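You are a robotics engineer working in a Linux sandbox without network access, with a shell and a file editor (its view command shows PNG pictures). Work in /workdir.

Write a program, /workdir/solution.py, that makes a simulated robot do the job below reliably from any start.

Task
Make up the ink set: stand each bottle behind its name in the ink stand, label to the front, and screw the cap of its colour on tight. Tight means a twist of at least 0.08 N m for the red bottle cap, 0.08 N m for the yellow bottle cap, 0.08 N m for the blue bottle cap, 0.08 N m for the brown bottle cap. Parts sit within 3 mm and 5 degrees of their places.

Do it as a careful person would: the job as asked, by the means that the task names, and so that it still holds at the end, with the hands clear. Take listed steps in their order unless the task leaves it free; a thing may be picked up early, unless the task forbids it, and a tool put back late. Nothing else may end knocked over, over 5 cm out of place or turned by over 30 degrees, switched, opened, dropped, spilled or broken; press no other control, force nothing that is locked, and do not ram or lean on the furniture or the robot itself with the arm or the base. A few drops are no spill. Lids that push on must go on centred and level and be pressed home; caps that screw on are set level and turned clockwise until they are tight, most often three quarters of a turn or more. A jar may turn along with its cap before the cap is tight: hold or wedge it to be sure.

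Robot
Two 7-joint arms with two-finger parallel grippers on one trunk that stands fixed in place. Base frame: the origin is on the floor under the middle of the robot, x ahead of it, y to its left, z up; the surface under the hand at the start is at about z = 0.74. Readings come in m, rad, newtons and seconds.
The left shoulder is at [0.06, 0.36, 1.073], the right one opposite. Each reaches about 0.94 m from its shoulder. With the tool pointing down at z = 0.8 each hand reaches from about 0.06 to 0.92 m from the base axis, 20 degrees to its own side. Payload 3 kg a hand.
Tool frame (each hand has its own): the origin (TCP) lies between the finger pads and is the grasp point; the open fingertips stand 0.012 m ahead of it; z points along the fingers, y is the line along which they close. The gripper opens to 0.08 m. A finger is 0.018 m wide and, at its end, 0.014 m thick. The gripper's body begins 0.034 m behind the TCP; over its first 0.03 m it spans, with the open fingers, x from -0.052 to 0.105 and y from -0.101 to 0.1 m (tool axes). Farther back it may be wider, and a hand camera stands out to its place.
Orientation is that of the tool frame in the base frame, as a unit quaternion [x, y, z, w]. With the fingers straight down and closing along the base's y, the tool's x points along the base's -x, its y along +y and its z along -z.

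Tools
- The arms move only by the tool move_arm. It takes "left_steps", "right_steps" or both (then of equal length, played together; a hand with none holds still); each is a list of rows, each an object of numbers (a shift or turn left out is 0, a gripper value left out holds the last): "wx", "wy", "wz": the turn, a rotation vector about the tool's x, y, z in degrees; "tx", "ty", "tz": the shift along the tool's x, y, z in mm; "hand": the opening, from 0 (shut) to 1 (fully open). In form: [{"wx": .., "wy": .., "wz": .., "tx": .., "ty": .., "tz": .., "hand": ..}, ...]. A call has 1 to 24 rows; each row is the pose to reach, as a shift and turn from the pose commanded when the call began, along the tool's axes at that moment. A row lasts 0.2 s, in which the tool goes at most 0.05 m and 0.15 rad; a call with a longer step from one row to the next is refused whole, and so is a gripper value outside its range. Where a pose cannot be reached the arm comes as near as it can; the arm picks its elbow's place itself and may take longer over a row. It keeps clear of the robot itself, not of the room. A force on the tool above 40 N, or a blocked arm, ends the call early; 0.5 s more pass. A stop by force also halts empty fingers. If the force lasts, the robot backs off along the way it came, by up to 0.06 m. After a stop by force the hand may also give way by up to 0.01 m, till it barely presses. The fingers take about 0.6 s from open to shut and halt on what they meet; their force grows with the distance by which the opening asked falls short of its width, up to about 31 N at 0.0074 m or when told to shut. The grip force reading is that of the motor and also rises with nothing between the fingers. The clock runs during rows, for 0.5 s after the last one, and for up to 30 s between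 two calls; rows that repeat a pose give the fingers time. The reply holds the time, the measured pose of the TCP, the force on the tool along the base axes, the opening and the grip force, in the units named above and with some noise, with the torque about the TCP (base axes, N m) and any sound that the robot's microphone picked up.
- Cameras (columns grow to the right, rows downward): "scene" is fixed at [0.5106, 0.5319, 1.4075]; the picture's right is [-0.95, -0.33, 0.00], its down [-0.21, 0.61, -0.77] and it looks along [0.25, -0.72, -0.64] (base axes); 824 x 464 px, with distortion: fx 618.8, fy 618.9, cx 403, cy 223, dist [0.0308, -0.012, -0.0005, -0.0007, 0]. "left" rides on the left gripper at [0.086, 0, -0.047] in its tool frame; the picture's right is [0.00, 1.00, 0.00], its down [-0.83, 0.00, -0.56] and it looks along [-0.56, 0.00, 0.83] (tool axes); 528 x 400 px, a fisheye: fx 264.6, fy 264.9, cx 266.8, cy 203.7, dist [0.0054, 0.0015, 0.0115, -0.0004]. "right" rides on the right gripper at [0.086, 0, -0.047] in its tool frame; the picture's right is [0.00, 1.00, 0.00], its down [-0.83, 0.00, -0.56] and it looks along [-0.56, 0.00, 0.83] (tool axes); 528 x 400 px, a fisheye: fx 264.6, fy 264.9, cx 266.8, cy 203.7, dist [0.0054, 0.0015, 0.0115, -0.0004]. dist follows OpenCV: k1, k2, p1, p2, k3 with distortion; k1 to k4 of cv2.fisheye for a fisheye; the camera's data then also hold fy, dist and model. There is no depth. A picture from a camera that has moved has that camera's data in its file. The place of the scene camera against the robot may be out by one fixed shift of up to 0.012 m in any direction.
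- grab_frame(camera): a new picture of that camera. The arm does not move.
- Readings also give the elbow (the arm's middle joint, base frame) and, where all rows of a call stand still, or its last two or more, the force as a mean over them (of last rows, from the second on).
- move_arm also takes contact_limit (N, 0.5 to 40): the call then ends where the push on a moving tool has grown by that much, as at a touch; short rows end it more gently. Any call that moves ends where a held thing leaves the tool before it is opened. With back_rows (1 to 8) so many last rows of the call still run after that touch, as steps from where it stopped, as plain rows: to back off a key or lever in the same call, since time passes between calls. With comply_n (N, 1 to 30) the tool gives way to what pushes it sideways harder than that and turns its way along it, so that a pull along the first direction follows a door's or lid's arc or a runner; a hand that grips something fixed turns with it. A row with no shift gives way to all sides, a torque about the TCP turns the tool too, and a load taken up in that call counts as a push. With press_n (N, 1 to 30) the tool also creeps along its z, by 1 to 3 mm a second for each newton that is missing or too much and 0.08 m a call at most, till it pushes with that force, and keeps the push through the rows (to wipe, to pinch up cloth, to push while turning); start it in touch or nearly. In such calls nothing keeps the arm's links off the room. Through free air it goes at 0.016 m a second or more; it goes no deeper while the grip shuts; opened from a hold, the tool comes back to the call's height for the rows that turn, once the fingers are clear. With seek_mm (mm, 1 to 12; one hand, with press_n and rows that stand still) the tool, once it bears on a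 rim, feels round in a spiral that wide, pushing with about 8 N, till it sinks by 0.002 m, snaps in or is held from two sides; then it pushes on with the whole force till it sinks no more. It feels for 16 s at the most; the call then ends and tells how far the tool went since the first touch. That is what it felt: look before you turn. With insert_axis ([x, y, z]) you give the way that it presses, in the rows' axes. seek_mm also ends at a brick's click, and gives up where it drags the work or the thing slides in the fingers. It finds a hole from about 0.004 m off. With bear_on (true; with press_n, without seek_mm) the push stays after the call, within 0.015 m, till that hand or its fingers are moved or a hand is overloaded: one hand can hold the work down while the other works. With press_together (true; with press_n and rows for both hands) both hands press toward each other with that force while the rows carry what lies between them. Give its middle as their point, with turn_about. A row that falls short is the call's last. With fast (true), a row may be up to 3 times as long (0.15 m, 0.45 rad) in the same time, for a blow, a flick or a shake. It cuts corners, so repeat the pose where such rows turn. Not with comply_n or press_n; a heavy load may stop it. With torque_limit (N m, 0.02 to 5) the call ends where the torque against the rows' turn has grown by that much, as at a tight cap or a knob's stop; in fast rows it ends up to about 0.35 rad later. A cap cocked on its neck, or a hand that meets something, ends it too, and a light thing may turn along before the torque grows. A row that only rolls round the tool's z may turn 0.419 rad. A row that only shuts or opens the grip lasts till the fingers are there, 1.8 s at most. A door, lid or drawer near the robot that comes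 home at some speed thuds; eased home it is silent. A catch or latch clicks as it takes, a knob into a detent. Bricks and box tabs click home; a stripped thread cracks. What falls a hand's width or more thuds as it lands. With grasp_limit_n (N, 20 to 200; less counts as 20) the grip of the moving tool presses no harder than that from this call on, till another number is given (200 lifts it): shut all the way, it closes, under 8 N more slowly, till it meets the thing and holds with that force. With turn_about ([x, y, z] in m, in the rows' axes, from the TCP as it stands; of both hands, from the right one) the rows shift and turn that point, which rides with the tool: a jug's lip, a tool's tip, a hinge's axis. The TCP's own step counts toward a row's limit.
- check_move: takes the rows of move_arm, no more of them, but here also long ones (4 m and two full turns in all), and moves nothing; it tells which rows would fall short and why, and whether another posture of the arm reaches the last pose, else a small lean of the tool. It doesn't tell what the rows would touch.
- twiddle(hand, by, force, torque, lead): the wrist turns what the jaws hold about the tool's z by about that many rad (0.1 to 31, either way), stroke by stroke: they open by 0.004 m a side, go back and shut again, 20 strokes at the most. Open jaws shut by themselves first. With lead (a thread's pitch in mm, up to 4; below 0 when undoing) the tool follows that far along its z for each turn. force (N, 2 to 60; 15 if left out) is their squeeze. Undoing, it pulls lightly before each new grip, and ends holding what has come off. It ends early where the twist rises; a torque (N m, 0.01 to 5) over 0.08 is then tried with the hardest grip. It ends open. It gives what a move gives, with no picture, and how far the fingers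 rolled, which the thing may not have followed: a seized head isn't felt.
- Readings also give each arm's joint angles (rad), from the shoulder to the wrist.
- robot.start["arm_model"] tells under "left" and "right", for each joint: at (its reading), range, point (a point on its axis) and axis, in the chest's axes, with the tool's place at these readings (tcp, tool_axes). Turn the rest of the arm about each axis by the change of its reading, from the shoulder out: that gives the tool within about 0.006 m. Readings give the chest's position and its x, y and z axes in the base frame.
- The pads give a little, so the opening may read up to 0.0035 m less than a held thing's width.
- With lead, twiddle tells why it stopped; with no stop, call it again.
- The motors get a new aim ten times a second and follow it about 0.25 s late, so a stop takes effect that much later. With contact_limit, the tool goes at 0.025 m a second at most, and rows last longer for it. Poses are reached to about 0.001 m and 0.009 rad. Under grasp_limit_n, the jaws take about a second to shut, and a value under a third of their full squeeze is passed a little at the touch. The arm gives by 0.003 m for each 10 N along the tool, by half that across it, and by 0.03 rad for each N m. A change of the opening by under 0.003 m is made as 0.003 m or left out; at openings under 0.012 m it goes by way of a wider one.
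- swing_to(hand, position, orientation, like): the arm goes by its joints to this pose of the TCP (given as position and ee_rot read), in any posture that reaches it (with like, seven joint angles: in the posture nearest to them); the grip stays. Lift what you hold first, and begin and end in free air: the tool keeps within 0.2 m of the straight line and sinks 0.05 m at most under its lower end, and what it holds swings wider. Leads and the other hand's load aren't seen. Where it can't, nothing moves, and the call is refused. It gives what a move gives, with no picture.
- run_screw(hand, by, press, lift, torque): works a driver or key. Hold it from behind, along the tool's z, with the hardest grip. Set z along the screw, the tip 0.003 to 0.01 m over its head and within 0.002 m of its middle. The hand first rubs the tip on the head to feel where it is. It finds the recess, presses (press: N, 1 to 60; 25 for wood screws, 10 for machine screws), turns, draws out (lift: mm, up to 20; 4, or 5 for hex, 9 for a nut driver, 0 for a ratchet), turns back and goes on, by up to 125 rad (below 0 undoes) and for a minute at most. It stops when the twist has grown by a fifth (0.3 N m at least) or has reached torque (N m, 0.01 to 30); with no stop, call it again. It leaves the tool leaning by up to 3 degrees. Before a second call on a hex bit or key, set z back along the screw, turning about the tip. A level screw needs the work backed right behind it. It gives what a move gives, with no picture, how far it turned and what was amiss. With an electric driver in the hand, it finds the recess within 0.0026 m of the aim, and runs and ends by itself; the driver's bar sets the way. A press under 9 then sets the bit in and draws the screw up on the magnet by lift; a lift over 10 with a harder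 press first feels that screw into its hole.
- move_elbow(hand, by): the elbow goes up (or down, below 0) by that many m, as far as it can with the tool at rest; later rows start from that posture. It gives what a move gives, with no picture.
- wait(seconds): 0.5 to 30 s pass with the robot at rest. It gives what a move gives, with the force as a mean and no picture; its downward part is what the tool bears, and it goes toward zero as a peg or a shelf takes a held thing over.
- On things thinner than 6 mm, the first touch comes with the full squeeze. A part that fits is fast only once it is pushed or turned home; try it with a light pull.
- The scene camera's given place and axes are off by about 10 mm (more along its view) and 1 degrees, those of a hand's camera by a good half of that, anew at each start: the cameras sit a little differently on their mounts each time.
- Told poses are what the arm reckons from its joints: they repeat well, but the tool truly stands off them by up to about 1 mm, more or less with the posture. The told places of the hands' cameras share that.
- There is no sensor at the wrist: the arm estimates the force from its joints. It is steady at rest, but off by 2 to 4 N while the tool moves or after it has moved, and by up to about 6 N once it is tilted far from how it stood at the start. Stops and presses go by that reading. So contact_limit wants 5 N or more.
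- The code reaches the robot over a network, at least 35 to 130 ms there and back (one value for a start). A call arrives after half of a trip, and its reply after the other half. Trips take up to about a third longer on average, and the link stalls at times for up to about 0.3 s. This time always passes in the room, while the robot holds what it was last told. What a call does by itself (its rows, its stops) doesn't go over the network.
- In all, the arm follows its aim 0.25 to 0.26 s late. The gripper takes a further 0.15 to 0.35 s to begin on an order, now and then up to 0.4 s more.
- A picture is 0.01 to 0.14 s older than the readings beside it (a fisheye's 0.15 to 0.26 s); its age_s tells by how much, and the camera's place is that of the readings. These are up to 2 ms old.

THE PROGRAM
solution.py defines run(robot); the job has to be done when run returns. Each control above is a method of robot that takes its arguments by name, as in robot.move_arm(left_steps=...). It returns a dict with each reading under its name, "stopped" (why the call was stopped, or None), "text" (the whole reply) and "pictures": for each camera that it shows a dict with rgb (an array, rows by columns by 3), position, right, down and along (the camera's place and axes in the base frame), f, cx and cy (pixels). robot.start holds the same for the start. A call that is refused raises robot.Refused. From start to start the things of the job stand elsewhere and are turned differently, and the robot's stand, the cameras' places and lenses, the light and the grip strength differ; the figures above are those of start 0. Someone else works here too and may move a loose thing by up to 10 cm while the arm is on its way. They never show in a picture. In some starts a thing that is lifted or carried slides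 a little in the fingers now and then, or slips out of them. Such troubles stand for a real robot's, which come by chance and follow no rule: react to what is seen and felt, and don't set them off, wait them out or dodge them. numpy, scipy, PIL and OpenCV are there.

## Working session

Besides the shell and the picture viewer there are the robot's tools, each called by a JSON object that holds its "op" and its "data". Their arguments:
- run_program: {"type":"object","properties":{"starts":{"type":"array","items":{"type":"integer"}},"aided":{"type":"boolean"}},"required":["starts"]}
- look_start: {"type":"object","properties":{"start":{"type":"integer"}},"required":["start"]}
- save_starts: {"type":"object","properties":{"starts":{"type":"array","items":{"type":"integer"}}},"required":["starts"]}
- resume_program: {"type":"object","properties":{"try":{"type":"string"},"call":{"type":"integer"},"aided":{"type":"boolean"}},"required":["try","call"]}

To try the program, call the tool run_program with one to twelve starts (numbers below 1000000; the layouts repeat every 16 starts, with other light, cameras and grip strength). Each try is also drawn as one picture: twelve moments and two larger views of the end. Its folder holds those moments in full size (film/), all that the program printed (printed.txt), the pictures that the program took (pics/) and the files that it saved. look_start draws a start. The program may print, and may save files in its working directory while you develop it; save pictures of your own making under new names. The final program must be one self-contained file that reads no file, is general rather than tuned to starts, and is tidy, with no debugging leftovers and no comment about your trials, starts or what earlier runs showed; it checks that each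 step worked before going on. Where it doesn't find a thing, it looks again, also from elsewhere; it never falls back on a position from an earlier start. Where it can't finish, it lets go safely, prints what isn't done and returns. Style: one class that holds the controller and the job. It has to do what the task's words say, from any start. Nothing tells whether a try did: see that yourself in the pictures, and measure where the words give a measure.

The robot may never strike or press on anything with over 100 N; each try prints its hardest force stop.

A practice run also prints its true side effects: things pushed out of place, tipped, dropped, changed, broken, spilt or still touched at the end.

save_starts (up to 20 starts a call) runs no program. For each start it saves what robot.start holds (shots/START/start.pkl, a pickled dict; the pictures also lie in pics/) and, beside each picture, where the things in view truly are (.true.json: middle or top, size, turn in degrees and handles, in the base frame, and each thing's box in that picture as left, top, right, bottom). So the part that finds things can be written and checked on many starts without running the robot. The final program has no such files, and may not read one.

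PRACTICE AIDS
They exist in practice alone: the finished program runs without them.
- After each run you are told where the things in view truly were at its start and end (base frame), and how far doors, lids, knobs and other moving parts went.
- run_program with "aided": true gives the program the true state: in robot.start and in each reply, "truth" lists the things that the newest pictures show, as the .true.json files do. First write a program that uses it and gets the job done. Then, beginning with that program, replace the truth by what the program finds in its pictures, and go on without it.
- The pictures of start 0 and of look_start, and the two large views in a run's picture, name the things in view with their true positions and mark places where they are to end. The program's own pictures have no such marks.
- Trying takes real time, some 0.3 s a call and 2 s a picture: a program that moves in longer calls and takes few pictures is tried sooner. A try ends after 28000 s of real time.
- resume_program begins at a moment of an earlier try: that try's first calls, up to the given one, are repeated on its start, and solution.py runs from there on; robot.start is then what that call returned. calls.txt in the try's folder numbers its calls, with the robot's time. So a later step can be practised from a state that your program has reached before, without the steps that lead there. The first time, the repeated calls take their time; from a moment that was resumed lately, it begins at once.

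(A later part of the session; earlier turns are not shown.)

{"op": "run_program", "data": {"starts": [396,412,428,384,386,391,390,379,381,382,383,387]}}

```text
start 396: the program ran to its end; ended at 1322 s after 872 calls; force stops 0; side effects: none; picture: runs/037_start396/film.png
truly, at the start (base frame, m): madder ink bottle middle [0.72, 0.286, 0.775], turned -82.0 degrees; weld ink bottle middle [0.784, 0.037, 0.775], turned 145.0 degrees; woad ink bottle middle [0.706, 0.167, 0.775], turned 29.0 degrees; walnut ink bottle middle [0.82, 0.186, 0.775], turned -58.0 degrees; red bottle cap middle [0.698, -0.221, 0.748], turned -116.0 degrees; yellow bottle cap middle [0.825, -0.143, 0.748], turned -105.0 degrees; blue bottle cap middle [0.702, -0.061, 0.748], turned -105.0 degrees; brown bottle cap middle [0.809, -0.09, 0.748], turned -110.0 degrees
truly, at the end (base frame, m): madder ink bottle middle [0.881, 0.108, 0.783], turned -90.0 degrees; weld ink bottle middle [0.88, 0.056, 0.783], turned -92.0 degrees; woad ink bottle middle [0.88, 0.004, 0.783], turned -91.0 degrees; walnut ink bottle middle [0.88, -0.048, 0.783], turned -91.0 degrees; red bottle cap middle [0.881, 0.108, 0.813], turned -97.0 degrees; yellow bottle cap middle [0.88, 0.056, 0.813], turned -87.0 degrees; blue bottle cap middle [0.88, 0.004, 0.813], turned -97.0 degrees; brown bottle cap middle [0.88, -0.048, 0.813], turned -71.0 degrees; grooved cheek middle [0.71, -0.635, 0.75], turned -90.0 degrees; brush yoke middle [0.77, 0.47, 0.745], turned -87.0 degrees; grooved cheek middle [0.758, -0.635, 0.75], turned 90.0 degrees
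{'SLID ': 0, 'TRUE SLIDE': 0, 'DROPPED': 0, 'NO ROUTE': 0, 'NOT SEEN': 0, 'PICK = False': 0, 'LOOK_FROM': 2, 'LOWER': 12, 'TURN_OVER': 0} The ink set is made up.

start 412: the program ran to its end; ended at 1293 s after 878 calls; force stops 0; side effects: none; picture: runs/037_start412/film.png
truly, at the start (base frame, m): madder ink bottle middle [0.72, 0.286, 0.775], turned -82.0 degrees; weld ink bottle middle [0.784, 0.037, 0.775], turned 145.0 degrees; woad ink bottle middle [0.706, 0.167, 0.775], turned 29.0 degrees; walnut ink bottle middle [0.82, 0.186, 0.775], turned -58.0 degrees; red bottle cap middle [0.698, -0.221, 0.748], turned -116.0 degrees; yellow bottle cap middle [0.825, -0.143, 0.748], turned -105.0 degrees; blue bottle cap middle [0.702, -0.061, 0.748], turned -105.0 degrees; brown bottle cap middle [0.809, -0.09, 0.748], turned -110.0 degrees; brush yoke middle [0.77, 0.47, 0.745], turned -87.0 degrees; pine brush head middle [0.9, 0.378, 0.786], turned -90.0 degrees; hemp brush head middle [0.9, 0.419, 0.786], turned -90.0 degrees; flax brush head middle [0.9, 0.46, 0.786], turned -90.0 degrees; heather brush head middle [0.9, 0.501, 0.786], turned -90.0 degrees
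truly, at the end (base frame, m): madder ink bottle middle [0.88, 0.108, 0.783], turned -91.0 degrees; weld ink bottle middle [0.88, 0.056, 0.783], turned -91.0 degrees; woad ink bottle middle [0.88, 0.004, 0.783], turned -92.0 degrees; walnut ink bottle middle [0.88, -0.048, 0.783], turned -92.0 degrees; red bottle cap middle [0.88, 0.108, 0.813], turned -96.0 degrees; yellow bottle cap middle [0.88, 0.056, 0.813], turned -106.0 degrees; blue bottle cap middle [0.88, 0.004, 0.813], turned -97.0 degrees; brown bottle cap middle [0.88, -0.048, 0.813], turned -71.0 degrees; grooved cheek middle [0.71, -0.635, 0.75], turned -90.0 degrees; brush yoke middle [0.77, 0.47, 0.745], turned -87.0 degrees; grooved cheek middle [0.758, -0.635, 0.75], turned 90.0 degrees
{'SLID ': 0, 'TRUE SLIDE': 0, 'DROPPED': 0, 'NO ROUTE': 0, 'NOT SEEN': 0, 'PICK = False': 1, 'LOOK_FROM': 2, 'LOWER': 14, 'TURN_OVER': 0} The ink set is made up.

start 428: the program ran to its end; ended at 1355 s after 902 calls; force stops 0; side effects: none; picture: runs/037_start428/film.png
truly, at the start (base frame, m): madder ink bottle middle [0.72, 0.285, 0.775], turned -82.0 degrees; weld ink bottle middle [0.784, 0.037, 0.775], turned 145.0 degrees; woad ink bottle middle [0.706, 0.166, 0.775], turned 29.0 degrees; walnut ink bottle middle [0.82, 0.186, 0.775], turned -58.0 degrees; red bottle cap middle [0.698, -0.221, 0.748], turned -116.0 degrees; yellow bottle cap middle [0.825, -0.144, 0.748], turned -105.0 degrees; blue bottle cap middle [0.702, -0.061, 0.748], turned -105.0 degrees; brown bottle cap middle [0.809, -0.09, 0.748], turned -110.0 degrees; pine brush head middle [0.9, 0.378, 0.786], turned -90.0 degrees; brush yoke middle [0.77, 0.47, 0.745], turned -87.0 degrees; hemp brush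 head middle [0.9, 0.419, 0.786], turned -90.0 degrees; flax brush head middle [0.9, 0.46, 0.786], turned -90.0 degrees; ink stand middle [0.88, 0.03, 0.754], turned -90.0 degrees; heather brush head middle [0.9, 0.501, 0.786], turned -90.0 degrees
truly, at the end (base frame, m): madder ink bottle middle [0.88, 0.108, 0.783], turned -92.0 degrees; weld ink bottle middle [0.88, 0.056, 0.783], turned -92.0 degrees; woad ink bottle middle [0.88, 0.004, 0.783], turned -92.0 degrees; walnut ink bottle middle [0.879, -0.048, 0.783], turned -90.0 degrees; red bottle cap middle [0.88, 0.108, 0.813], turned -96.0 degrees; yellow bottle cap middle [0.88, 0.056, 0.813], turned -108.0 degrees; blue bottle cap middle [0.88, 0.004, 0.813], turned -107.0 degrees; brown bottle cap middle [0.879, -0.048, 0.813], turned -70.0 degrees; grooved cheek middle [0.71, -0.635, 0.75], turned -90.0 degrees; brush yoke middle [0.77, 0.47, 0.745], turned -87.0 degrees; grooved cheek middle [0.758, -0.635, 0.75], turned 90.0 degrees
{'SLID ': 1, 'TRUE SLIDE': 0, 'DROPPED': 0, 'NO ROUTE': 0, 'NOT SEEN': 0, 'PICK = False': 0, 'LOOK_FROM': 2, 'LOWER': 13, 'TURN_OVER': 0} The ink set is made up.

start 384: the program ran to its end; ended at 960 s after 544 calls; force stops 0; side effects: none; picture: runs/037_start384/film.png
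truly, at the start (base frame, m): madder ink bottle middle [0.744, 0.178, 0.775], turned -94.0 degrees; weld ink bottle middle [0.694, -0.018, 0.775], turned 112.0 degrees; woad ink bottle middle [0.675, 0.059, 0.775], turned -84.0 degrees; walnut ink bottle middle [0.821, 0.181, 0.775], turned 19.0 degrees; red bottle cap middle [0.698, -0.299, 0.748], turned -114.0 degrees; yellow bottle cap middle [0.702, -0.152, 0.748], turned 76.0 degrees; blue bottle cap middle [0.78, -0.23, 0.748], turned -58.0 degrees; brown bottle cap middle [0.753, -0.144, 0.748], turned -75.0 degrees; pine brush head middle [0.85, 0.278, 0.786], turned -90.0 degrees; hemp brush head middle [0.85, 0.319, 0.786], turned -90.0 degrees; brush yoke middle [0.72, 0.37, 0.745], turned -87.0 degrees; flax brush head middle [0.85, 0.36, 0.786], turned -90.0 degrees; ink stand middle [0.83, -0.07, 0.754], turned -90.0 degrees; heather brush head middle [0.85, 0.401, 0.786], turned -90.0 degrees; rush brush head middle [0.85, 0.442, 0.786], turned -90.0 degrees; ink set leaflet middle [1.017, 0.039, 0.873], turned -85.0 degrees
truly, at the end (base frame, m): madder ink bottle middle [0.83, 0.008, 0.783], turned -92.0 degrees; weld ink bottle middle [0.83, -0.044, 0.783], turned -92.0 degrees; woad ink bottle middle [0.83, -0.096, 0.783], turned -92.0 degrees; walnut ink bottle middle [0.83, -0.148, 0.783], turned -91.0 degrees; red bottle cap middle [0.83, 0.008, 0.813], turned -96.0 degrees; yellow bottle cap middle [0.83, -0.044, 0.813], turned 75.0 degrees; blue bottle cap middle [0.83, -0.096, 0.813], turned -70.0 degrees; brown bottle cap middle [0.83, -0.148, 0.813], turned -58.0 degrees; brush yoke middle [0.72, 0.37, 0.745], turned -87.0 degrees; grooved cheek middle [0.66, -0.735, 0.75],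 turned -90.0 degrees; rush brush head middle [0.85, 0.442, 0.786], turned -90.0 degrees; heather brush head middle [0.85, 0.401, 0.786], turned -90.0 degrees; grooved cheek middle [0.708, -0.735, 0.75], turned 90.0 degrees
{'SLID ': 0, 'TRUE SLIDE': 0, 'DROPPED': 0, 'NO ROUTE': 0, 'NOT SEEN': 0, 'PICK = False': 1, 'LOOK_FROM': 6, 'LOWER': 10, 'TURN_OVER': 0} The ink set is made up.

start 386: the program ran to its end; ended at 893 s after 506 calls; force stops 0; side effects: none; picture: runs/037_start386/film.png
truly, at the start (base frame, m): madder ink bottle middle [0.769, 0.318, 0.775], turned -75.0 degrees; weld ink bottle middle [0.738, 0.098, 0.775], turned 107.0 degrees; woad ink bottle middle [0.647, 0.09, 0.775], turned -112.0 degrees; walnut ink bottle middle [0.67, 0.167, 0.775], turned -23.0 degrees; red bottle cap middle [0.664, -0.126, 0.748], turned -110.0 degrees; yellow bottle cap middle [0.671, 0.001, 0.748], turned 108.0 degrees; blue bottle cap middle [0.822, -0.197, 0.748], turned -55.0 degrees; brown bottle cap middle [0.741, -0.054, 0.748], turned -122.0 degrees; brush yoke middle [0.72, 0.47, 0.745], turned -87.0 degrees; pine brush head middle [0.85, 0.378, 0.786], turned -90.0 degrees
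truly, at the end (base frame, m): madder ink bottle middle [0.83, 0.108, 0.783], turned -91.0 degrees; weld ink bottle middle [0.83, 0.057, 0.783], turned -91.0 degrees; woad ink bottle middle [0.83, 0.004, 0.783], turned -92.0 degrees; walnut ink bottle middle [0.83, -0.048, 0.783], turned -92.0 degrees; red bottle cap middle [0.83, 0.108, 0.813], turned -93.0 degrees; yellow bottle cap middle [0.83, 0.057, 0.813], turned 118.0 degrees; blue bottle cap middle [0.83, 0.004, 0.813], turned -37.0 degrees; brown bottle cap middle [0.83, -0.048, 0.813], turned -124.0 degrees; grooved cheek middle [0.66, -0.635, 0.75], turned -90.0 degrees; brush yoke middle [0.72, 0.47, 0.745], turned -87.0 degrees; grooved cheek middle [0.708, -0.635, 0.75], turned 90.0 degrees; mould divider middle [0.79, -0.565, 0.75], turned -87.0 degrees; flax brush head middle [0.85, 0.46, 0.786], turned -90.0 degrees; heather brush head middle [0.85, 0.501, 0.786], turned -90.0 degrees; mould divider middle [0.79, -0.612, 0.75], turned -92.0 degrees; hemp brush head middle [0.85, 0.419, 0.786], turned -90.0 degrees
{'SLID ': 0, 'TRUE SLIDE': 0, 'DROPPED': 0, 'NO ROUTE': 0, 'NOT SEEN': 0, 'PICK = False': 0, 'LOOK_FROM': 7, 'LOWER': 10, 'TURN_OVER': 0} The ink set is made up.

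start 391: the program ran to its end; ended at 949 s after 544 calls; force stops 0; side effects: none; picture: runs/037_start391/film.png
truly, at the start (base frame, m): madder ink bottle middle [0.771, 0.314, 0.775], turned -107.0 degrees; weld ink bottle middle [0.738, 0.083, 0.775], turned -97.0 degrees; woad ink bottle middle [0.684, 0.223, 0.775], turned -108.0 degrees; walnut ink bottle middle [0.842, 0.288, 0.775], turned -31.0 degrees; red bottle cap middle [0.799, -0.156, 0.748], turned 117.0 degrees; yellow bottle cap middle [0.736, -0.069, 0.748], turned 17.0 degrees; blue bottle cap middle [0.793, -0.23, 0.748], turned 31.0 degrees; brown bottle cap middle [0.677, -0.169, 0.748], turned -114.0 degrees
truly, at the end (base frame, m): madder ink bottle middle [0.83, 0.108, 0.783], turned -92.0 degrees; weld ink bottle middle [0.83, 0.056, 0.783], turned -92.0 degrees; woad ink bottle middle [0.83, 0.004, 0.783], turned -91.0 degrees; walnut ink bottle middle [0.83, -0.048, 0.783], turned -91.0 degrees; red bottle cap middle [0.83, 0.108, 0.813], turned 94.0 degrees; yellow bottle cap middle [0.83, 0.056, 0.813], turned 6.0 degrees; blue bottle cap middle [0.83, 0.004, 0.813], turned 50.0 degrees; brown bottle cap middle [0.83, -0.048, 0.813], turned -115.0 degrees; grooved cheek middle [0.66, -0.635, 0.75], turned -90.0 degrees; brush yoke middle [0.72, 0.47, 0.745], turned -87.0 degrees; grooved cheek middle [0.708, -0.635, 0.75], turned 90.0 degrees; mould divider middle [0.79, -0.565, 0.75], turned -87.0 degrees; flax brush head middle [0.85, 0.46, 0.786], turned -90.0 degrees; heather brush head middle [0.85, 0.501, 0.786], turned -90.0 degrees; mould divider middle [0.79, -0.612, 0.75], turned -92.0 degrees; hemp brush head middle [0.85, 0.419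, 0.786], turned -90.0 degrees
{'SLID ': 0, 'TRUE SLIDE': 0, 'DROPPED': 0, 'NO ROUTE': 0, 'NOT SEEN': 0, 'PICK = False': 0, 'LOOK_FROM': 5, 'LOWER': 9, 'TURN_OVER': 0} The ink set is made up.

start 390: the program ran to its end; ended at 828 s after 467 calls; force stops 0; side effects: none; picture: runs/037_start390/film.png
truly, at the start (base frame, m): madder ink bottle middle [0.64, 0.274, 0.775], turned -63.0 degrees; weld ink bottle middle [0.63, 0.062, 0.775], turned 86.0 degrees; woad ink bottle middle [0.555, 0.076, 0.775], turned -57.0 degrees; walnut ink bottle middle [0.618, 0.152, 0.775], turned -63.0 degrees; red bottle cap middle [0.728, -0.161, 0.748], turned 138.0 degrees; yellow bottle cap middle [0.603, -0.01, 0.748], turned -32.0 degrees; blue bottle cap middle [0.561, -0.149, 0.748], turned -42.0 degrees; brown bottle cap middle [0.631, -0.157, 0.748], turned -88.0 degrees; pine brush head middle [0.75, 0.378, 0.786], turned -90.0 degrees; ink stand middle [0.73, 0.03, 0.754], turned -90.0 degrees; brush yoke middle [0.62, 0.47, 0.745], turned -87.0 degrees; ink set leaflet middle [0.898, -0.025, 0.873], turned -85.0 degrees; hemp brush head middle [0.75, 0.419, 0.786], turned -90.0 degrees; flax brush head middle [0.75, 0.46, 0.786], turned -90.0 degrees
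truly, at the end (base frame, m): madder ink bottle middle [0.73, 0.109, 0.783], turned -92.0 degrees; weld ink bottle middle [0.73, 0.057, 0.783], turned -92.0 degrees; woad ink bottle middle [0.73, 0.005, 0.783], turned -92.0 degrees; walnut ink bottle middle [0.73, -0.047, 0.783], turned -92.0 degrees; red bottle cap middle [0.73, 0.109, 0.813], turned -144.0 degrees; yellow bottle cap middle [0.73, 0.057, 0.813], turned -23.0 degrees; blue bottle cap middle [0.73, 0.005, 0.813], turned -34.0 degrees; brown bottle cap middle [0.73, -0.047, 0.813], turned -79.0 degrees; brush yoke middle [0.62, 0.47, 0.745], turned -87.0 degrees; grooved cheek middle [0.56, -0.635, 0.75], turned -90.0 degrees; grooved cheek middle [0.608, -0.635, 0.75], turned 90.0 degrees; flax brush head middle [0.75, 0.46, 0.786], turned -90.0 degrees; heather brush head middle [0.75, 0.501, 0.786], turned -90.0 degrees; hemp brush head middle [0.75, 0.419, 0.786], turned -90.0 degrees; mould divider middle [0.69, -0.565, 0.75], turned -87.0 degrees; rush brush head middle [0.75, 0.542, 0.786], turned -90.0 degrees
{'SLID ': 0, 'TRUE SLIDE': 0, 'DROPPED': 0, 'NO ROUTE': 0, 'NOT SEEN': 0, 'PICK = False': 0, 'LOOK_FROM': 7, 'LOWER': 10, 'TURN_OVER': 0} The ink set is made up.

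start 379: the program ran to its end; ended at 764 s after 419 calls; force stops 0; side effects: none; picture: runs/037_start379/film.png
truly, at the start (base frame, m): madder ink bottle middle [0.692, 0.36, 0.775], turned -110.0 degrees; weld ink bottle middle [0.7, 0.142, 0.775], turned 102.0 degrees; woad ink bottle middle [0.66, 0.254, 0.775], turned -92.0 degrees; walnut ink bottle middle [0.724, 0.25, 0.775], turned -108.0 degrees; red bottle cap middle [0.64, -0.197, 0.748], turned -86.0 degrees; yellow bottle cap middle [0.665, 0.038, 0.748], turned -65.0 degrees; blue bottle cap middle [0.721, -0.121, 0.748], turned -122.0 degrees; brown bottle cap middle [0.627, -0.022, 0.748], turned -94.0 degrees; ink stand middle [0.78, 0.08, 0.754], turned -90.0 degrees; mould divider middle [0.74, -0.515, 0.75], turned -87.0 degrees
truly, at the end (base frame, m): madder ink bottle middle [0.78, 0.158, 0.783], turned -92.0 degrees; weld ink bottle middle [0.78, 0.106, 0.783], turned -92.0 degrees; woad ink bottle middle [0.78, 0.054, 0.783], turned -92.0 degrees; walnut ink bottle middle [0.78, 0.002, 0.783], turned -92.0 degrees; red bottle cap middle [0.78, 0.158, 0.813], turned -67.0 degrees; yellow bottle cap middle [0.78, 0.106, 0.813], turned -71.0 degrees; blue bottle cap middle [0.78, 0.054, 0.813], turned -102.0 degrees; brown bottle cap middle [0.78, 0.002, 0.813], turned -98.0 degrees; grooved cheek middle [0.61, -0.585, 0.75], turned -90.0 degrees; brush yoke middle [0.67, 0.52, 0.745], turned -87.0 degrees; grooved cheek middle [0.658, -0.585, 0.75], turned 90.0 degrees; mould divider middle [0.74, -0.515, 0.75], turned -87.0 degrees; mould divider middle [0.74, -0.562, 0.75], turned -92.0 degrees; hemp brush head middle [0.8, 0.469, 0.786], turned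 -90.0 degrees; flax brush head middle [0.8, 0.51, 0.786], turned -90.0 degrees; pine brush head middle [0.8, 0.428, 0.786], turned -90.0 degrees
{'SLID ': 1, 'TRUE SLIDE': 0, 'DROPPED': 0, 'NO ROUTE': 0, 'NOT SEEN': 0, 'PICK = False': 0, 'LOOK_FROM': 5, 'LOWER': 9, 'TURN_OVER': 0} The ink set is made up.

start 381: the program ran to its end; ended at 849 s after 487 calls; force stops 0; side effects: none; picture: runs/037_start381/film.png
truly, at the start (base frame, m): madder ink bottle middle [0.605, 0.345, 0.775], turned 37.0 degrees; weld ink bottle middle [0.55, 0.034, 0.775], turned -122.0 degrees; woad ink bottle middle [0.631, 0.199, 0.775], turned -122.0 degrees; walnut ink bottle middle [0.734, 0.272, 0.775], turned -107.0 degrees; red bottle cap middle [0.629, -0.177, 0.748], turned -53.0 degrees; yellow bottle cap middle [0.627, 0.054, 0.748], turned 144.0 degrees; blue bottle cap middle [0.659, -0.037, 0.748], turned -118.0 degrees; brown bottle cap middle [0.561, -0.094, 0.748], turned -116.0 degrees; ink stand middle [0.73, 0.08, 0.754], turned -90.0 degrees; pine brush head middle [0.75, 0.428, 0.786], turned -90.0 degrees; brush yoke middle [0.62, 0.52, 0.745], turned -87.0 degrees; hemp brush head middle [0.75, 0.469, 0.786], turned -90.0 degrees; flax brush head middle [0.75, 0.51, 0.786], turned -90.0 degrees
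truly, at the end (base frame, m): madder ink bottle middle [0.73, 0.159, 0.783], turned -92.0 degrees; weld ink bottle middle [0.73, 0.107, 0.783], turned -92.0 degrees; woad ink bottle middle [0.73, 0.055, 0.783], turned -92.0 degrees; walnut ink bottle middle [0.73, 0.003, 0.783], turned -92.0 degrees; red bottle cap middle [0.73, 0.159, 0.813], turned -34.0 degrees; yellow bottle cap middle [0.73, 0.107, 0.813], turned 139.0 degrees; blue bottle cap middle [0.73, 0.055, 0.813], turned -102.0 degrees; brown bottle cap middle [0.73, 0.003, 0.813], turned -119.0 degrees; grooved cheek middle [0.56, -0.585, 0.75], turned -90.0 degrees; brush yoke middle [0.62, 0.52, 0.745], turned -87.0 degrees; grooved cheek middle [0.608, -0.585, 0.75], turned 90.0 degrees; mould divider middle [0.69, -0.515, 0.75], turned -87.0 degrees; hemp brush head middle [0.75, 0.469, 0.786], turned -90.0 degrees; flax brush head middle [0.75, 0.51, 0.786], turned -90.0 degrees; pine brush head middle [0.75, 0.428, 0.786], turned -90.0 degrees; mould divider middle [0.69, -0.562, 0.75], turned -92.0 degrees
{'SLID ': 4, 'TRUE SLIDE': 0, 'DROPPED': 0, 'NO ROUTE': 0, 'NOT SEEN': 0, 'PICK = False': 1, 'LOOK_FROM': 5, 'LOWER': 11, 'TURN_OVER': 0} The ink set is made up.

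start 382: the program ran to its end; ended at 980 s after 582 calls; force stops 0; side effects: none; picture: runs/037_start382/film.png
truly, at the start (base frame, m): madder ink bottle middle [0.653, 0.148, 0.775], turned -67.0 degrees; weld ink bottle middle [0.667, -0.013, 0.775], turned -16.0 degrees; woad ink bottle middle [0.711, 0.051, 0.775], turned -68.0 degrees; walnut ink bottle middle [0.751, 0.16, 0.775], turned -98.0 degrees; red bottle cap middle [0.621, -0.232, 0.748], turned 45.0 degrees; yellow bottle cap middle [0.709, -0.091, 0.748], turned -24.0 degrees; blue bottle cap middle [0.65, -0.161, 0.748], turned 116.0 degrees; brown bottle cap middle [0.702, -0.299, 0.748], turned -114.0 degrees; pine brush head middle [0.8, 0.278, 0.786], turned -90.0 degrees; hemp brush head middle [0.8, 0.319, 0.786], turned -90.0 degrees; flax brush head middle [0.8, 0.36, 0.786], turned -90.0 degrees; brush yoke middle [0.67, 0.37, 0.745], turned -87.0 degrees; heather brush head middle [0.8, 0.401, 0.786], turned -90.0 degrees; rush brush head middle [0.8, 0.442, 0.786], turned -90.0 degrees; ink stand middle [0.78, -0.07, 0.754], turned -90.0 degrees
truly, at the end (base frame, m): madder ink bottle middle [0.78, 0.008, 0.783], turned -92.0 degrees; weld ink bottle middle [0.78, -0.044, 0.783], turned -92.0 degrees; woad ink bottle middle [0.78, -0.096, 0.783], turned -92.0 degrees; walnut ink bottle middle [0.78, -0.148, 0.783], turned -92.0 degrees; red bottle cap middle [0.78, 0.008, 0.813], turned 63.0 degrees; yellow bottle cap middle [0.78, -0.044, 0.813], turned -7.0 degrees; blue bottle cap middle [0.78, -0.096, 0.813], turned 115.0 degrees; brown bottle cap middle [0.78, -0.148, 0.813], turned -106.0 degrees; brush yoke middle [0.67, 0.37, 0.745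], turned -87.0 degrees; rush brush head middle [0.8, 0.442, 0.786], turned -90.0 degrees; heather brush head middle [0.8, 0.401, 0.786], turned -90.0 degrees; grooved cheek middle [0.61, -0.735, 0.75], turned -90.0 degrees; flax brush head middle [0.8, 0.36, 0.786], turned -90.0 degrees; grooved cheek middle [0.658, -0.735, 0.75], turned 90.0 degrees; mould divider middle [0.74, -0.665, 0.75], turned -87.0 degrees; hemp brush head middle [0.8, 0.319, 0.786], turned -90.0 degrees
{'SLID ': 0, 'TRUE SLIDE': 0, 'DROPPED': 0, 'NO ROUTE': 0, 'NOT SEEN': 0, 'PICK = False': 0, 'LOOK_FROM': 2, 'LOWER': 9, 'TURN_OVER': 0} The ink set is made up.

start 383: the program ran to its end; ended at 751 s after 415 calls; force stops 0; side effects: none; picture: runs/037_start383/film.png
truly, at the start (base frame, m): madder ink bottle middle [0.702, 0.283, 0.775], turned -79.0 degrees; weld ink bottle middle [0.668, -0.006, 0.775], turned -117.0 degrees; woad ink bottle middle [0.693, 0.126, 0.775], turned -90.0 degrees; walnut ink bottle middle [0.758, 0.215, 0.775], turned -85.0 degrees; red bottle cap middle [0.598, -0.081, 0.748], turned -87.0 degrees; yellow bottle cap middle [0.603, -0.014, 0.748], turned 153.0 degrees; blue bottle cap middle [0.714, -0.09, 0.748], turned -50.0 degrees; brown bottle cap middle [0.737, -0.174, 0.748], turned -125.0 degrees; brush yoke middle [0.67, 0.47, 0.745], turned -87.0 degrees; pine brush head middle [0.8, 0.378, 0.786], turned -90.0 degrees; hemp brush head middle [0.8, 0.419, 0.786], turned -90.0 degrees; flax brush head middle [0.8, 0.46, 0.786], turned -90.0 degrees; heather brush head middle [0.8, 0.501, 0.786], turned -90.0 degrees; ink stand middle [0.78, 0.03, 0.754], turned -90.0 degrees
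truly, at the end (base frame, m): madder ink bottle middle [0.78, 0.109, 0.783], turned -92.0 degrees; weld ink bottle middle [0.78, 0.057, 0.783], turned -92.0 degrees; woad ink bottle middle [0.78, 0.005, 0.783], turned -92.0 degrees; walnut ink bottle middle [0.78, -0.047, 0.783], turned -92.0 degrees; red bottle cap middle [0.78, 0.109, 0.813], turned -71.0 degrees; yellow bottle cap middle [0.78, 0.057, 0.813], turned 161.0 degrees; blue bottle cap middle [0.78, 0.005, 0.813], turned -56.0 degrees; brown bottle cap middle [0.78, -0.047, 0.813], turned -127.0 degrees; brush yoke middle [0.67, 0.47, 0.745], turned -87.0 degrees; grooved cheek middle [0.61, -0.635, 0.75], turned -90.0 degrees; grooved cheek middle [0.658, -0.635, 0.75], turned 90.0 degrees; mould divider middle [0.74, -0.565, 0.75], turned -87.0 degrees; flax brush head middle [0.8, 0.46, 0.786], turned -90.0 degrees; heather brush head middle [0.8, 0.501, 0.786], turned -90.0 degrees; hemp brush head middle [0.8, 0.419, 0.786], turned -90.0 degrees; rush brush head middle [0.8, 0.542, 0.786], turned -90.0 degrees
{'SLID ': 1, 'TRUE SLIDE': 0, 'DROPPED': 1, 'NO ROUTE': 0, 'NOT SEEN': 0, 'PICK = False': 1, 'LOOK_FROM': 4, 'LOWER': 8, 'TURN_OVER': 0} The ink set is made up.

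start 387: the program ran to its end; ended at 813 s after 463 calls; force stops 0; side effects: none; picture: runs/037_start387/film.png
truly, at the start (base frame, m): madder ink bottle middle [0.627, 0.294, 0.775], turned 61.0 degrees; weld ink bottle middle [0.664, 0.088, 0.775], turned -2.0 degrees; woad ink bottle middle [0.696, 0.241, 0.775], turned -74.0 degrees; walnut ink bottle middle [0.792, 0.208, 0.775], turned -83.0 degrees; red bottle cap middle [0.592, -0.136, 0.748], turned -122.0 degrees; yellow bottle cap middle [0.614, 0.032, 0.748], turned -63.0 degrees; blue bottle cap middle [0.621, -0.212, 0.748], turned 28.0 degrees; brown bottle cap middle [0.695, -0.067, 0.748], turned 133.0 degrees; ink stand middle [0.78, 0.03, 0.754], turned -90.0 degrees; brush yoke middle [0.67, 0.47, 0.745], turned -87.0 degrees; pine brush head middle [0.8, 0.378, 0.786], turned -90.0 degrees; hemp brush head middle [0.8, 0.419, 0.786], turned -90.0 degrees
truly, at the end (base frame, m): madder ink bottle middle [0.78, 0.108, 0.783], turned -92.0 degrees; weld ink bottle middle [0.78, 0.056, 0.783], turned -92.0 degrees; woad ink bottle middle [0.78, 0.004, 0.783], turned -92.0 degrees; walnut ink bottle middle [0.78, -0.048, 0.783], turned -92.0 degrees; red bottle cap middle [0.78, 0.108, 0.813], turned -103.0 degrees; yellow bottle cap middle [0.78, 0.056, 0.813], turned -50.0 degrees; blue bottle cap middle [0.78, 0.004, 0.813], turned 47.0 degrees; brown bottle cap middle [0.78, -0.048, 0.813], turned 132.0 degrees; brush yoke middle [0.67, 0.47, 0.745], turned -87.0 degrees; grooved cheek middle [0.61, -0.635, 0.75], turned -90.0 degrees; grooved cheek middle [0.658, -0.635, 0.75], turned 90.0 degrees; mould divider middle [0.74, -0.565, 0.75], turned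 -87.0 degrees; flax brush head middle [0.8, 0.46, 0.786], turned -90.0 degrees; heather brush head middle [0.8, 0.501, 0.786], turned -90.0 degrees; hemp brush head middle [0.8, 0.419, 0.786], turned -90.0 degrees; rush brush head middle [0.8, 0.542, 0.786], turned -90.0 degrees
{'SLID ': 0, 'TRUE SLIDE': 0, 'DROPPED': 2, 'NO ROUTE': 0, 'NOT SEEN': 0, 'PICK = False': 0, 'LOOK_FROM': 4, 'LOWER': 9, 'TURN_OVER': 0} The ink set is made up.
```

```bash
cd /workdir && cat build.sh && (test -d src_v28 || cp -r src src_v28) && ./build.sh final && wc -l solution.py && awk 'length>100' solution.py | head; python3 -m pyflakes solution.py 2>&1 | head
```

```text
#!/bin/bash
cd /workdir
cat src/a_head.py src/b_see.py src/c_move.py src/d_job.py > dev/inkv.py
if [ "$1" = final ]; then cat dev/inkv.py src/e_run.py > solution.py; else cat dev/inkv.py dev/devtail.py > solution.py; [ -n "$1" ] && echo "$1" >> solution.py; fi
python -c "import solution"
1619 solution.py
python3.13: No module named pyflakes
```

```bash
cd /workdir && sed -n 1,420p solution.py
```

```text
"""Make up the ink set: stand four bottles in their pockets and screw their caps on.

Lengths are in metres and angles in degrees. A hand pose is the array
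[x, y, z, azimuth, lean, roll]: the fingers point down, are leant outward by `lean`
toward `azimuth`, and `roll` (0 or 180) puts the camera behind or ahead of them.
A box is an array of four rows: its middle and its three half axes.
"""
from contextlib import suppress
from itertools import permutations, product
from types import SimpleNamespace

import cv2
import numpy as np
from scipy.ndimage import gaussian_filter, maximum_filter
from scipy.spatial.transform import Rotation

ARMS = {"left": 1, "right": -1}
SHOULDERS = {arm: np.array([0.06, 0.36 * side, 1.073]) for arm, side in ARMS.items()}
REST_JOINTS = [-0.29, -0.25, 0, 2.4, 0, 1, -0.29]
COLOURS = ("red", "yellow", "blue", "brown")

BENCH = 0.740
STAND_TOP = BENCH + 0.028
POCKET_FLOOR = BENCH + 0.008
POCKET_WIDTH = 0.037
POCKET_PITCH = 0.052
BOTTLE_HEIGHT = 0.070
SHOULDER_HEIGHT = 0.056
NECK_RADIUS = 0.011
CAP_RADIUS = 0.014
CAP_HEIGHT = 0.016
CAP_BEVEL = 0.0006
CAP_RESTING = POCKET_FLOOR + 0.063
CAP_HOME = POCKET_FLOOR + 0.057
THREAD_PITCH = 0.003

# A spread tells how freely a fit may shift a thing (ahead, across, up) and turn it (about these).
ON_BENCH = (0.001, 0.003, 0.0005, 0, 0, 4)
AT_HOME = (0.0007, 0.0007, 0.0015, 0, 0, 2)
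# Per kind of thing: the height of the fingertips over its foot when it is gripped, the opening
# for coming and going, the opening that is read while it is held, its spread in the fingers,
# and the least tilt in them that a picture tells for sure.
GRIPS = {
    "bottle": SimpleNamespace(tips=0.0565, opening=0.042, width=0.019,
                              spread=(0.002, 0.0007, 0.002, 0, 0, 4), tilt=3),
    "cap": SimpleNamespace(tips=0.002, opening=0.046, width=0.027,
                           spread=(0.0008, 0.0007, 0.0012, 0, 0, 0), tilt=7),
}
# Radius, foot and top of what is round on them: a bottle's white stopper, a cap as a whole.
CYLINDERS = {"bottle": (0.00735, SHOULDER_HEIGHT, BOTTLE_HEIGHT),
             "cap": (0.01385, 0.0004, CAP_HEIGHT)}
# A load counts as seated when it comes to rest no farther than this above its place.
SEATED = 0.0035
STROKE_OPENING = 0.037
# A toppled bottle is laid straight by its sides or its ends and stood up by its neck. For each
# grip: its distance from the foot, its opening, and the angle between jaws and bottle.
BY_BODY = ((0.042, 0.05, 90), (0.034, 0.05, 90), (0.05, 0.05, 90), (0.035, 0.08, 0))
BY_NECK = (0.073, 0.05, 90)
CLEARANCE = 0.0025
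LEANS = (0, 8, 15, 21, 27, 33, 39, 44)
TOUCH = 7
# The twist in N m that a cap has to bear to count as tight, with a margin over the 0.08 asked.
TIGHT = 0.11
TRIES = 8
# How far a load may sink in the fingers, and how high it is carried over the bench.
SAG, LIFT = 0.014, 0.017
# Offsets ahead of the hand and across it for one try after another at a pocket or neck.
NUDGES = 0.0013 * np.array([(0, 0, 0), (0, 0, 0), (1, 0, 0), (-1, 0, 0), (0, 1, 0), (0, -1, 0),
                            (2, 0, 0), (-2, 0, 0)])
# Small turns and shifts that ease a bottle past the rim of its pocket.
EASING = np.array([(x, y, -0.002, turn, 0, 0) for x, y, turn in (
    (0, 0, 2.5), (0, 0, -2.5), (0.001, 0, 0), (0, 0.001, 0), (-0.001, 0, 0), (0, -0.001, 0),
    (0, 0, 0))])

# A tone is a colour against the grey of the bench, in logarithms:
# its brightness, red less green, and green less blue.
TONES = {
    "bottle": {"red": (-0.8, 0.65, 0.13), "yellow": (-0.5, 0.18, 0.88),
               "blue": (-0.8, -0.13, -0.23), "brown": (-1.0, 0.16, 0.21)},
    "cap": {"red": (-0.45, 0.95, 0.08), "yellow": (0.0, 0.2, 1.25),
            "blue": (-0.37, -0.24, -0.41), "brown": (-0.58, 0.27, 0.19)},
}


def unit(vectors):
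    return vectors / (np.linalg.norm(vectors, axis=-1, keepdims=True) + 1e-12)


def wrap(angle):
    return (angle + 180) % 360 - 180


def bearing(vectors):
    return np.degrees(np.arctan2(vectors[..., 1], vectors[..., 0]))


def raised(pose, height):
    return pose + np.array([0, 0, height, 0, 0, 0])


def orientation(poses):
    angles = poses[..., 3:] * (1, -1, 1) + (0, 180, 0)
    return Rotation.from_euler("ZYZ", angles, degrees=True).as_matrix()


def between(poses, step, turn):
    """Poses along the straight lines through the given ones, the first left out."""
    path = []
    for start, end in zip(poses, poses[1:]):
        change = end - start
        count = int(max(np.linalg.norm(change[:3]) / step, abs(change[3:]).sum() / turn)) + 1
        path.extend(np.linspace(start, end, count + 1)[1:])


def turn_z(angle):
    cos, sin = np.cos(np.radians(angle)), np.sin(np.radians(angle))
    return np.array([[cos, -sin, 0], [sin, cos, 0], [0, 0, 1]])


def tipped(azimuth, tilt):
    """Axes whose z is tilted from upright toward the azimuth, with y level."""
    angles = np.stack(np.broadcast_arrays(azimuth, tilt), -1)
    return Rotation.from_euler("ZY", angles, degrees=True).as_matrix()


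def lattice(xs, ys, zs):
    """All points with these coordinates; a single value makes no axis of the result."""
    return np.stack(np.meshgrid(xs, ys, zs, indexing="ij"), -1).squeeze()


def box(low, high):
    low, high = np.array(low), np.array(high)
    return np.vstack([(low + high) / 2, np.diag(high - low) / 2])


def drum(radius, low, high):
    """Four boxes that together make an eight-sided prism round an upright cylinder."""
    side = radius * np.tan(np.pi / 8)
    slab = box((-radius, -side, low), (radius, side, high))
    return np.array([slab @ turn_z(angle) for angle in (0, 45, 90, 135)])


def moved(boxes, place, axes):
    """The boxes carried to a place and turned; several places give several sets."""
    turned = np.asarray(boxes) @ np.swapaxes(axes, -1, -2)[..., None, :, :]
    return turned + place[..., None, None, :] * [[1], [0], [0], [0]]


def separation(sets, others):
    """For each set of boxes, a lower bound of its distance from the other boxes."""
    mine, theirs = np.broadcast_arrays(sets[:, :, None], others)
    apart = theirs[..., 0, :] - mine[..., 0, :]
    halves = np.concatenate([mine[..., 1:, :], theirs[..., 1:, :]], -2)

    def gap(ways, apart, halves):
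        extent = abs(ways @ np.swapaxes(halves, -1, -2)).sum(-1)
        return (abs(ways @ apart[..., None])[..., 0] - extent).max(-1)

    gaps = gap(unit(halves), apart, halves)
    near = gaps < 0.02
    crossed = np.cross(halves[near][:, :3, None], halves[near][:, None, 3:]).reshape(-1, 9, 3)
    gaps[near] = np.maximum(gaps[near], gap(unit(crossed), apart[near], halves[near]))
    return gaps.min((1, 2))


def rectangle(middle, half_a, half_b, inset, step=0.003):
    """Points on a rectangle's sides, each with its tangent and its outward direction."""
    half_a, half_b, sides = np.array(half_a), np.array(half_b), []
    for out, along in ((half_a, half_b), (-half_a, half_b), (half_b, half_a), (-half_b, half_a)):
        length = np.linalg.norm(along)
        for share in np.linspace(-1, 1, 4 + int(length / step)) * (1 - inset / length):
            sides.append([middle + out + share * along, unit(along), unit(out)])
    return np.array(sides)


def line(start, end, outward):
    """Points on the middle part of a line, each with its tangent and the outward direction."""
    points = np.linspace(start, end, 9)[2:-2]
    return np.stack(np.broadcast_arrays(points, unit(points[1] - points[0]), outward), 1)


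def arc(radius, height, angles):
    """Points on a level circle, each with its tangent and its outward direction."""
    out = np.stack([np.cos(angles), np.sin(angles), 0 * angles], -1)
    return np.stack([radius * out + (0, 0, height), np.cross((0, 0, 1), out), out], 1)


def silhouette(kind, eye):
    """The outline of a stopper or a cap as it shows from the eye, with a cap's near top edge."""
    radius, low, high = CYLINDERS[kind]
    toward = np.arctan2(eye[1], eye[0])
    flank = np.arccos(min(radius / (np.hypot(*eye[:2]) + 1e-9), 1))
    sides = arc(radius, 0, toward + np.repeat([flank, -flank], 4))
    sides[:, 0, 2] = np.tile(np.linspace(low + 0.003, high - 0.003, 4), 2)
    sides[:, 1] = (0, 0, 1)
    near = toward + flank * np.linspace(-0.9, 0.9, 14)
    far = toward + np.pi + (np.pi - flank) * np.linspace(-0.9, 0.9, 14)
    rim = far if eye[2] > high else near
    if kind == "cap":
        top = arc(radius - CAP_BEVEL, high, np.append(rim, near))
    else:
        top = arc(radius, high, rim)
    if eye[2] <= high:
        top[:, 2] = (0, 0, 1)
    return np.vstack([sides, arc(radius, low, near), top])


def placed(edges, place, axes):
    result = edges @ axes.T
    result[:, 0] += place
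    return result


STAND_EDGES = np.vstack(
    [rectangle((0, 0, 0), (0.0298, 0, 0), (0, 0.111, 0), 0.0015)]
    + [rectangle((0, slot * POCKET_PITCH, 0), (POCKET_WIDTH / 2, 0, 0),
                 (0, POCKET_WIDTH / 2, 0), 0.003) * [[1], [1], [-1]]
       for slot in (1.5, 0.5, -0.5, -1.5)])
LABEL_EDGES = rectangle((-0.018, 0, 0.0373), (0, 0.01412, 0), (0, 0, 0.00785), 0.0015, 0.0015)
# The outline of the dark pad on a shut finger, in the tool's frame.
PAD_EDGES = np.vstack([
    line((-0.0074, 0.00764, -0.00634), (0.0102, 0.00874, -0.00492), (0, -0.5, 1)),
    line((0.0102, 0.00874, -0.00492), (0.00715, 0.00985, 0.01074), (0, -1, 0)),
    line((0.00715, 0.00985, 0.01074), (0.0061, 0.001, 0.01136), (0, 0, -1)),
    line((-0.0074, 0.00764, -0.00634), (-0.0109, 0.0009, -0.0046), (1, 0, 1))])


class InkSetJob:
    """The controller of both arms and the job itself."""

    def __init__(self, robot):
        self.robot = robot
        self.state = robot.start
        self.aim = {arm: self.tool(arm) for arm in ARMS}
        self.pose = {arm: np.array([*place, bearing(-axes[:, 0]), 0, 0])
                     for arm, (place, axes) in self.aim.items()}
        self.mount = {arm: np.zeros(6) for arm in ARMS}
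        self.grey = {}
        self.stand = None
        self.stand_for = {}
        self.leaflet = None
        self.slots = {}
        self.things = {
            (kind, colour): SimpleNamespace(
                kind=kind, colour=colour, stage="loose", foot=None, heading=None, seen_from=np.inf,
                last_at=None, lie=None, tries=0)
            for kind, colour in product(GRIPS, COLOURS)}
        self.held = None

    # ---------------------------------------------------------------- the scene as boxes

    def on_stand(self, points):
        """From the stand's frame (x to its back, y to its left, z from the floor) to the base."""
        return np.asarray(points) @ turn_z(self.stand[3]).T + (*self.stand[:2], 0)

    def off_stand(self, points):
        return (points - np.array([*self.stand[:2], 0])) @ turn_z(self.stand[3])

    def pocket(self, colour, height):
        return self.on_stand((0, self.slots[colour] * POCKET_PITCH, height))

    @staticmethod
    def hand_boxes(opening):
        """Fingers, body and, last of all, the camera, in the tool's frame."""
        half = opening / 2
        finger = np.array([box((-0.009, half, -0.012), (0.009, half + 0.0145, 0.012)),
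                           box((-0.009, half + 0.008, -0.017), (0.009, half + 0.02, -0.01)),
                           box((-0.0105, half + 0.009, -0.036), (0.0105, half + 0.026, -0.016))])
        return np.array([*finger, *finger * (1, -1, 1),
                         box((-0.053, -0.102, -0.13), (0.033, 0.102, -0.034)),
                         box((0.033, -0.025, -0.09), (0.107, 0.025, -0.034))])

    @staticmethod
    def thing_boxes(thing, spare=0.0):
        """A bottle or cap in its own frame, whose origin is the middle of its foot."""
        if thing.kind == "cap":
            return drum(CAP_RADIUS + spare, 0, CAP_HEIGHT + spare)
        half = spare + (0.0255 if thing.heading is None else 0.018)
        return np.array([box((-half, -half, 0), (half, half, SHOULDER_HEIGHT + spare)),
                         *drum(NECK_RADIUS + spare, SHOULDER_HEIGHT, BOTTLE_HEIGHT + spare)])

    def obstacles(self, without=(), spare=0.003):
        """The bench, what is fixed on it, and the bottles and caps whose places are known."""
        fixed = [box((-0.3, -1, 0.6), (0.5, 1, BENCH - 0.002)),
                 box((-0.03, -0.111, BENCH), (0.03, 0.111, STAND_TOP)),
                 box((-0.046, 0.096, BENCH), (0.046, 0.142, POCKET_FLOOR)),
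                 box((-0.046, -0.142, BENCH), (0.046, -0.096, POCKET_FLOOR)),
                 box((-0.005, 0.33, BENCH), (0.06, 0.8, BENCH + 0.085))]
        boxes = [moved(fixed, self.on_stand((0, 0, 0)), turn_z(self.stand[3]))]
        if self.leaflet is not None:
            boxes.append(self.leaflet)
        for thing in self.things.values():
            if thing.stage == "held" or any(thing is other for other in without):
                continue
            if thing.stage == "loose" and thing.lie:
                boxes.append(moved(self.thing_boxes(thing, spare), *thing.lie))
            if thing.foot is None:
                continue
            if thing.stage == "loose":
                boxes.append(moved(self.thing_boxes(thing, spare), thing.foot,
                                   turn_z(thing.heading or 0)))
            else:
                height = CAP_HOME if thing.stage == "tight" else thing.foot[2]
                boxes.append(moved(self.thing_boxes(thing), self.pocket(thing.colour, height),
                                   turn_z(self.stand[3])))
        return np.vstack(boxes)

    # ---------------------------------------------------------------- pictures

    def look(self, arm):
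        picture = self.robot.grab_frame(camera=arm)["pictures"][arm]
        axes = np.array([picture["right"], picture["down"], picture["along"]]).T
        view = SimpleNamespace(
            arm=arm, rgb=picture["rgb"].astype(np.float32), place=np.array(picture["position"]),
            axes=Rotation.from_matrix(axes).as_matrix(), dist=picture["dist"],
            focal=np.array([picture["f"], picture["fy"]]),
            centre=np.array([picture["cx"], picture["cy"]]),
            hand=moved(self.hand_boxes(self.opening(arm))[:-1], *self.tool(arm)))
        if self.stand is not None:
            self.balance(view)
        return view

    def balance(self, view):
        """Give the view its tones: brightness and two colour differences against the bench."""
        spots = self.on_stand(lattice(np.arange(-0.21, 0.03, 0.01), np.arange(-0.28, 0.25, 0.01),
                                      BENCH)).reshape(-1, 3)
        spots = spots[self.visible(view, spots, self.obstacles())]
        if len(spots) > 30:
            self.grey[view.arm] = np.median(self.sample(view.rgb, self.project(view, spots)), 0)
        smooth = cv2.GaussianBlur(view.rgb, (0, 0), 0.7)
        logs = np.log(smooth / self.grey.get(view.arm, 110) + 0.05)
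        view.tones = np.dstack([logs.mean(-1), -np.diff(logs)]).astype(np.float32)

    def camera(self, view):
        """The camera's place and axes, corrected for the way it sits on its mount."""
        mount = self.mount[view.arm]
        return (view.place + view.axes @ mount[:3],
                view.axes @ Rotation.from_rotvec(mount[3:]).as_matrix())

    def project(self, view, points):
        eye, axes = self.camera(view)
        local = (points - eye) @ axes
        across = np.hypot(local[..., 0], local[..., 1]) + 1e-12
        angle = np.arctan2(across, local[..., 2])
        radius = angle * np.polyval([*view.dist[::-1], 1], np.minimum(angle, 1.3) ** 2)
        return local[..., :2] * (radius / across)[..., None] * view.focal + view.centre

    @staticmethod
    def sample(image, pixels):
        flat = pixels.astype(np.float32).reshape(-1, 2)
        padded = np.pad(flat, ((0, 1024 - len(flat) % 1024), (0, 0))).reshape(-1, 1024, 2)
        values = cv2.remap(image, padded, None, cv2.INTER_LINEAR, borderMode=cv2.BORDER_REPLICATE)
        return values.reshape(-1, 3)[:len(flat)].reshape(*pixels.shape[:-1], 3)

    def tones(self, view, points):
        return self.sample(view.tones, self.project(view, points))

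    def visible(self, view, points, screens=()):
        """Which points are in the picture and hidden by neither the hand nor the screens."""
        pixels = self.project(view, points)
        height, width = view.rgb.shape[:2]
        seen = ((pixels > 4) & (pixels < (width - 5, height - 5))).all(-1)
        seen &= np.linalg.norm((pixels - view.centre) / view.focal, axis=-1) < 1.04
        eye = self.camera(view)[0]
        rays = (points[seen] - eye).T
        free = np.ones(rays.shape[1], bool)
        for middle, *halves in (*view.hand, *screens):
            scale = halves / np.square(halves).sum(-1, keepdims=True)
            start, run = (scale @ (eye - middle))[:, None], scale @ rays + 1e-12
            enter = (-np.sign(run) - start) / run
            leave = ((np.sign(run) - start) / run).min(0)
            free &= (enter.max(0) > np.minimum(leave, 0.995)) | (leave < 0)
        seen[seen] = free
        return seen

    def find_edges(self, view, edges, reach, channel):
        """Search across each model edge for the picture's; gives its pixel, normal and contrast.

        With a channel (weights of red, green and blue) the inside has to be the brighter side.
        Without one any change counts, above all one of hue, and the more so in the shade.
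        """
        points, tangents, outward = np.swapaxes(edges, 0, 1)
        pixels = self.project(view, points)
        along = unit(self.project(view, points + 1e-4 * tangents) - pixels)
        normal = along[:, ::-1] * (1, -1)
        outside = self.project(view, points + 1e-4 * outward) - pixels
        normal *= np.sign((outside * normal).sum(-1, keepdims=True))
        steps = np.arange(-reach - 1.5, reach + 1.51, 0.5)
        lines = pixels[:, None] + steps[:, None] * normal[:, None]
        profile = sum(self.sample(view.rgb, lines + side * along[:, None]) for side in (-1, 0, 1))
        fall = (profile[:, :-4] + profile[:, 1:-3] - profile[:, 3:-1] - profile[:, 4:]) / 9
        if channel is None:
            shade = np.maximum(300 / (profile.mean((1, 2)) + 30), 1)
            fall = np.hypot(fall.mean(-1), 2.5 * fall.std(-1)) * shade[:, None]
        else:
            fall = fall @ channel
        steps, before, here, after = steps[3:-3], fall[:, :-2], fall[:, 1:-1], fall[:, 2:]
        contrast = np.maximum(here, 0) * (here >= before) * (here > after)
        best = np.argmax(contrast * np.exp(-0.5 * (steps / reach) ** 2), 1)
        at = np.arange(len(edges)), best
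        bend = np.minimum(before[at] - 2 * here[at] + after[at], -1e-6)
        offset = steps[best] + np.clip(0.25 * (before[at] - after[at]) / bend, -0.5, 0.5)
        return pixels + offset[:, None] * normal, normal, contrast[at]

    def fit(self, views, model, guess, spread, reaches, channel=None, screens=()):
        """Adjust a model's values, each within about its spread, till its edges meet the pictures'.

        Gives the values and, for each edge point in sight, whether it found its match.
        """
        spread = np.array(spread)
        change = np.zeros(len(spread) + 1)
        for reach in reaches:
            values = guess + change[:-1] * spread
            found = []
            for view in views:
                edges = model(values, view)
                seen = self.visible(view, edges[:, 0], screens)
                found.append((view, seen, *self.find_edges(view, edges[seen], reach, channel)))
```

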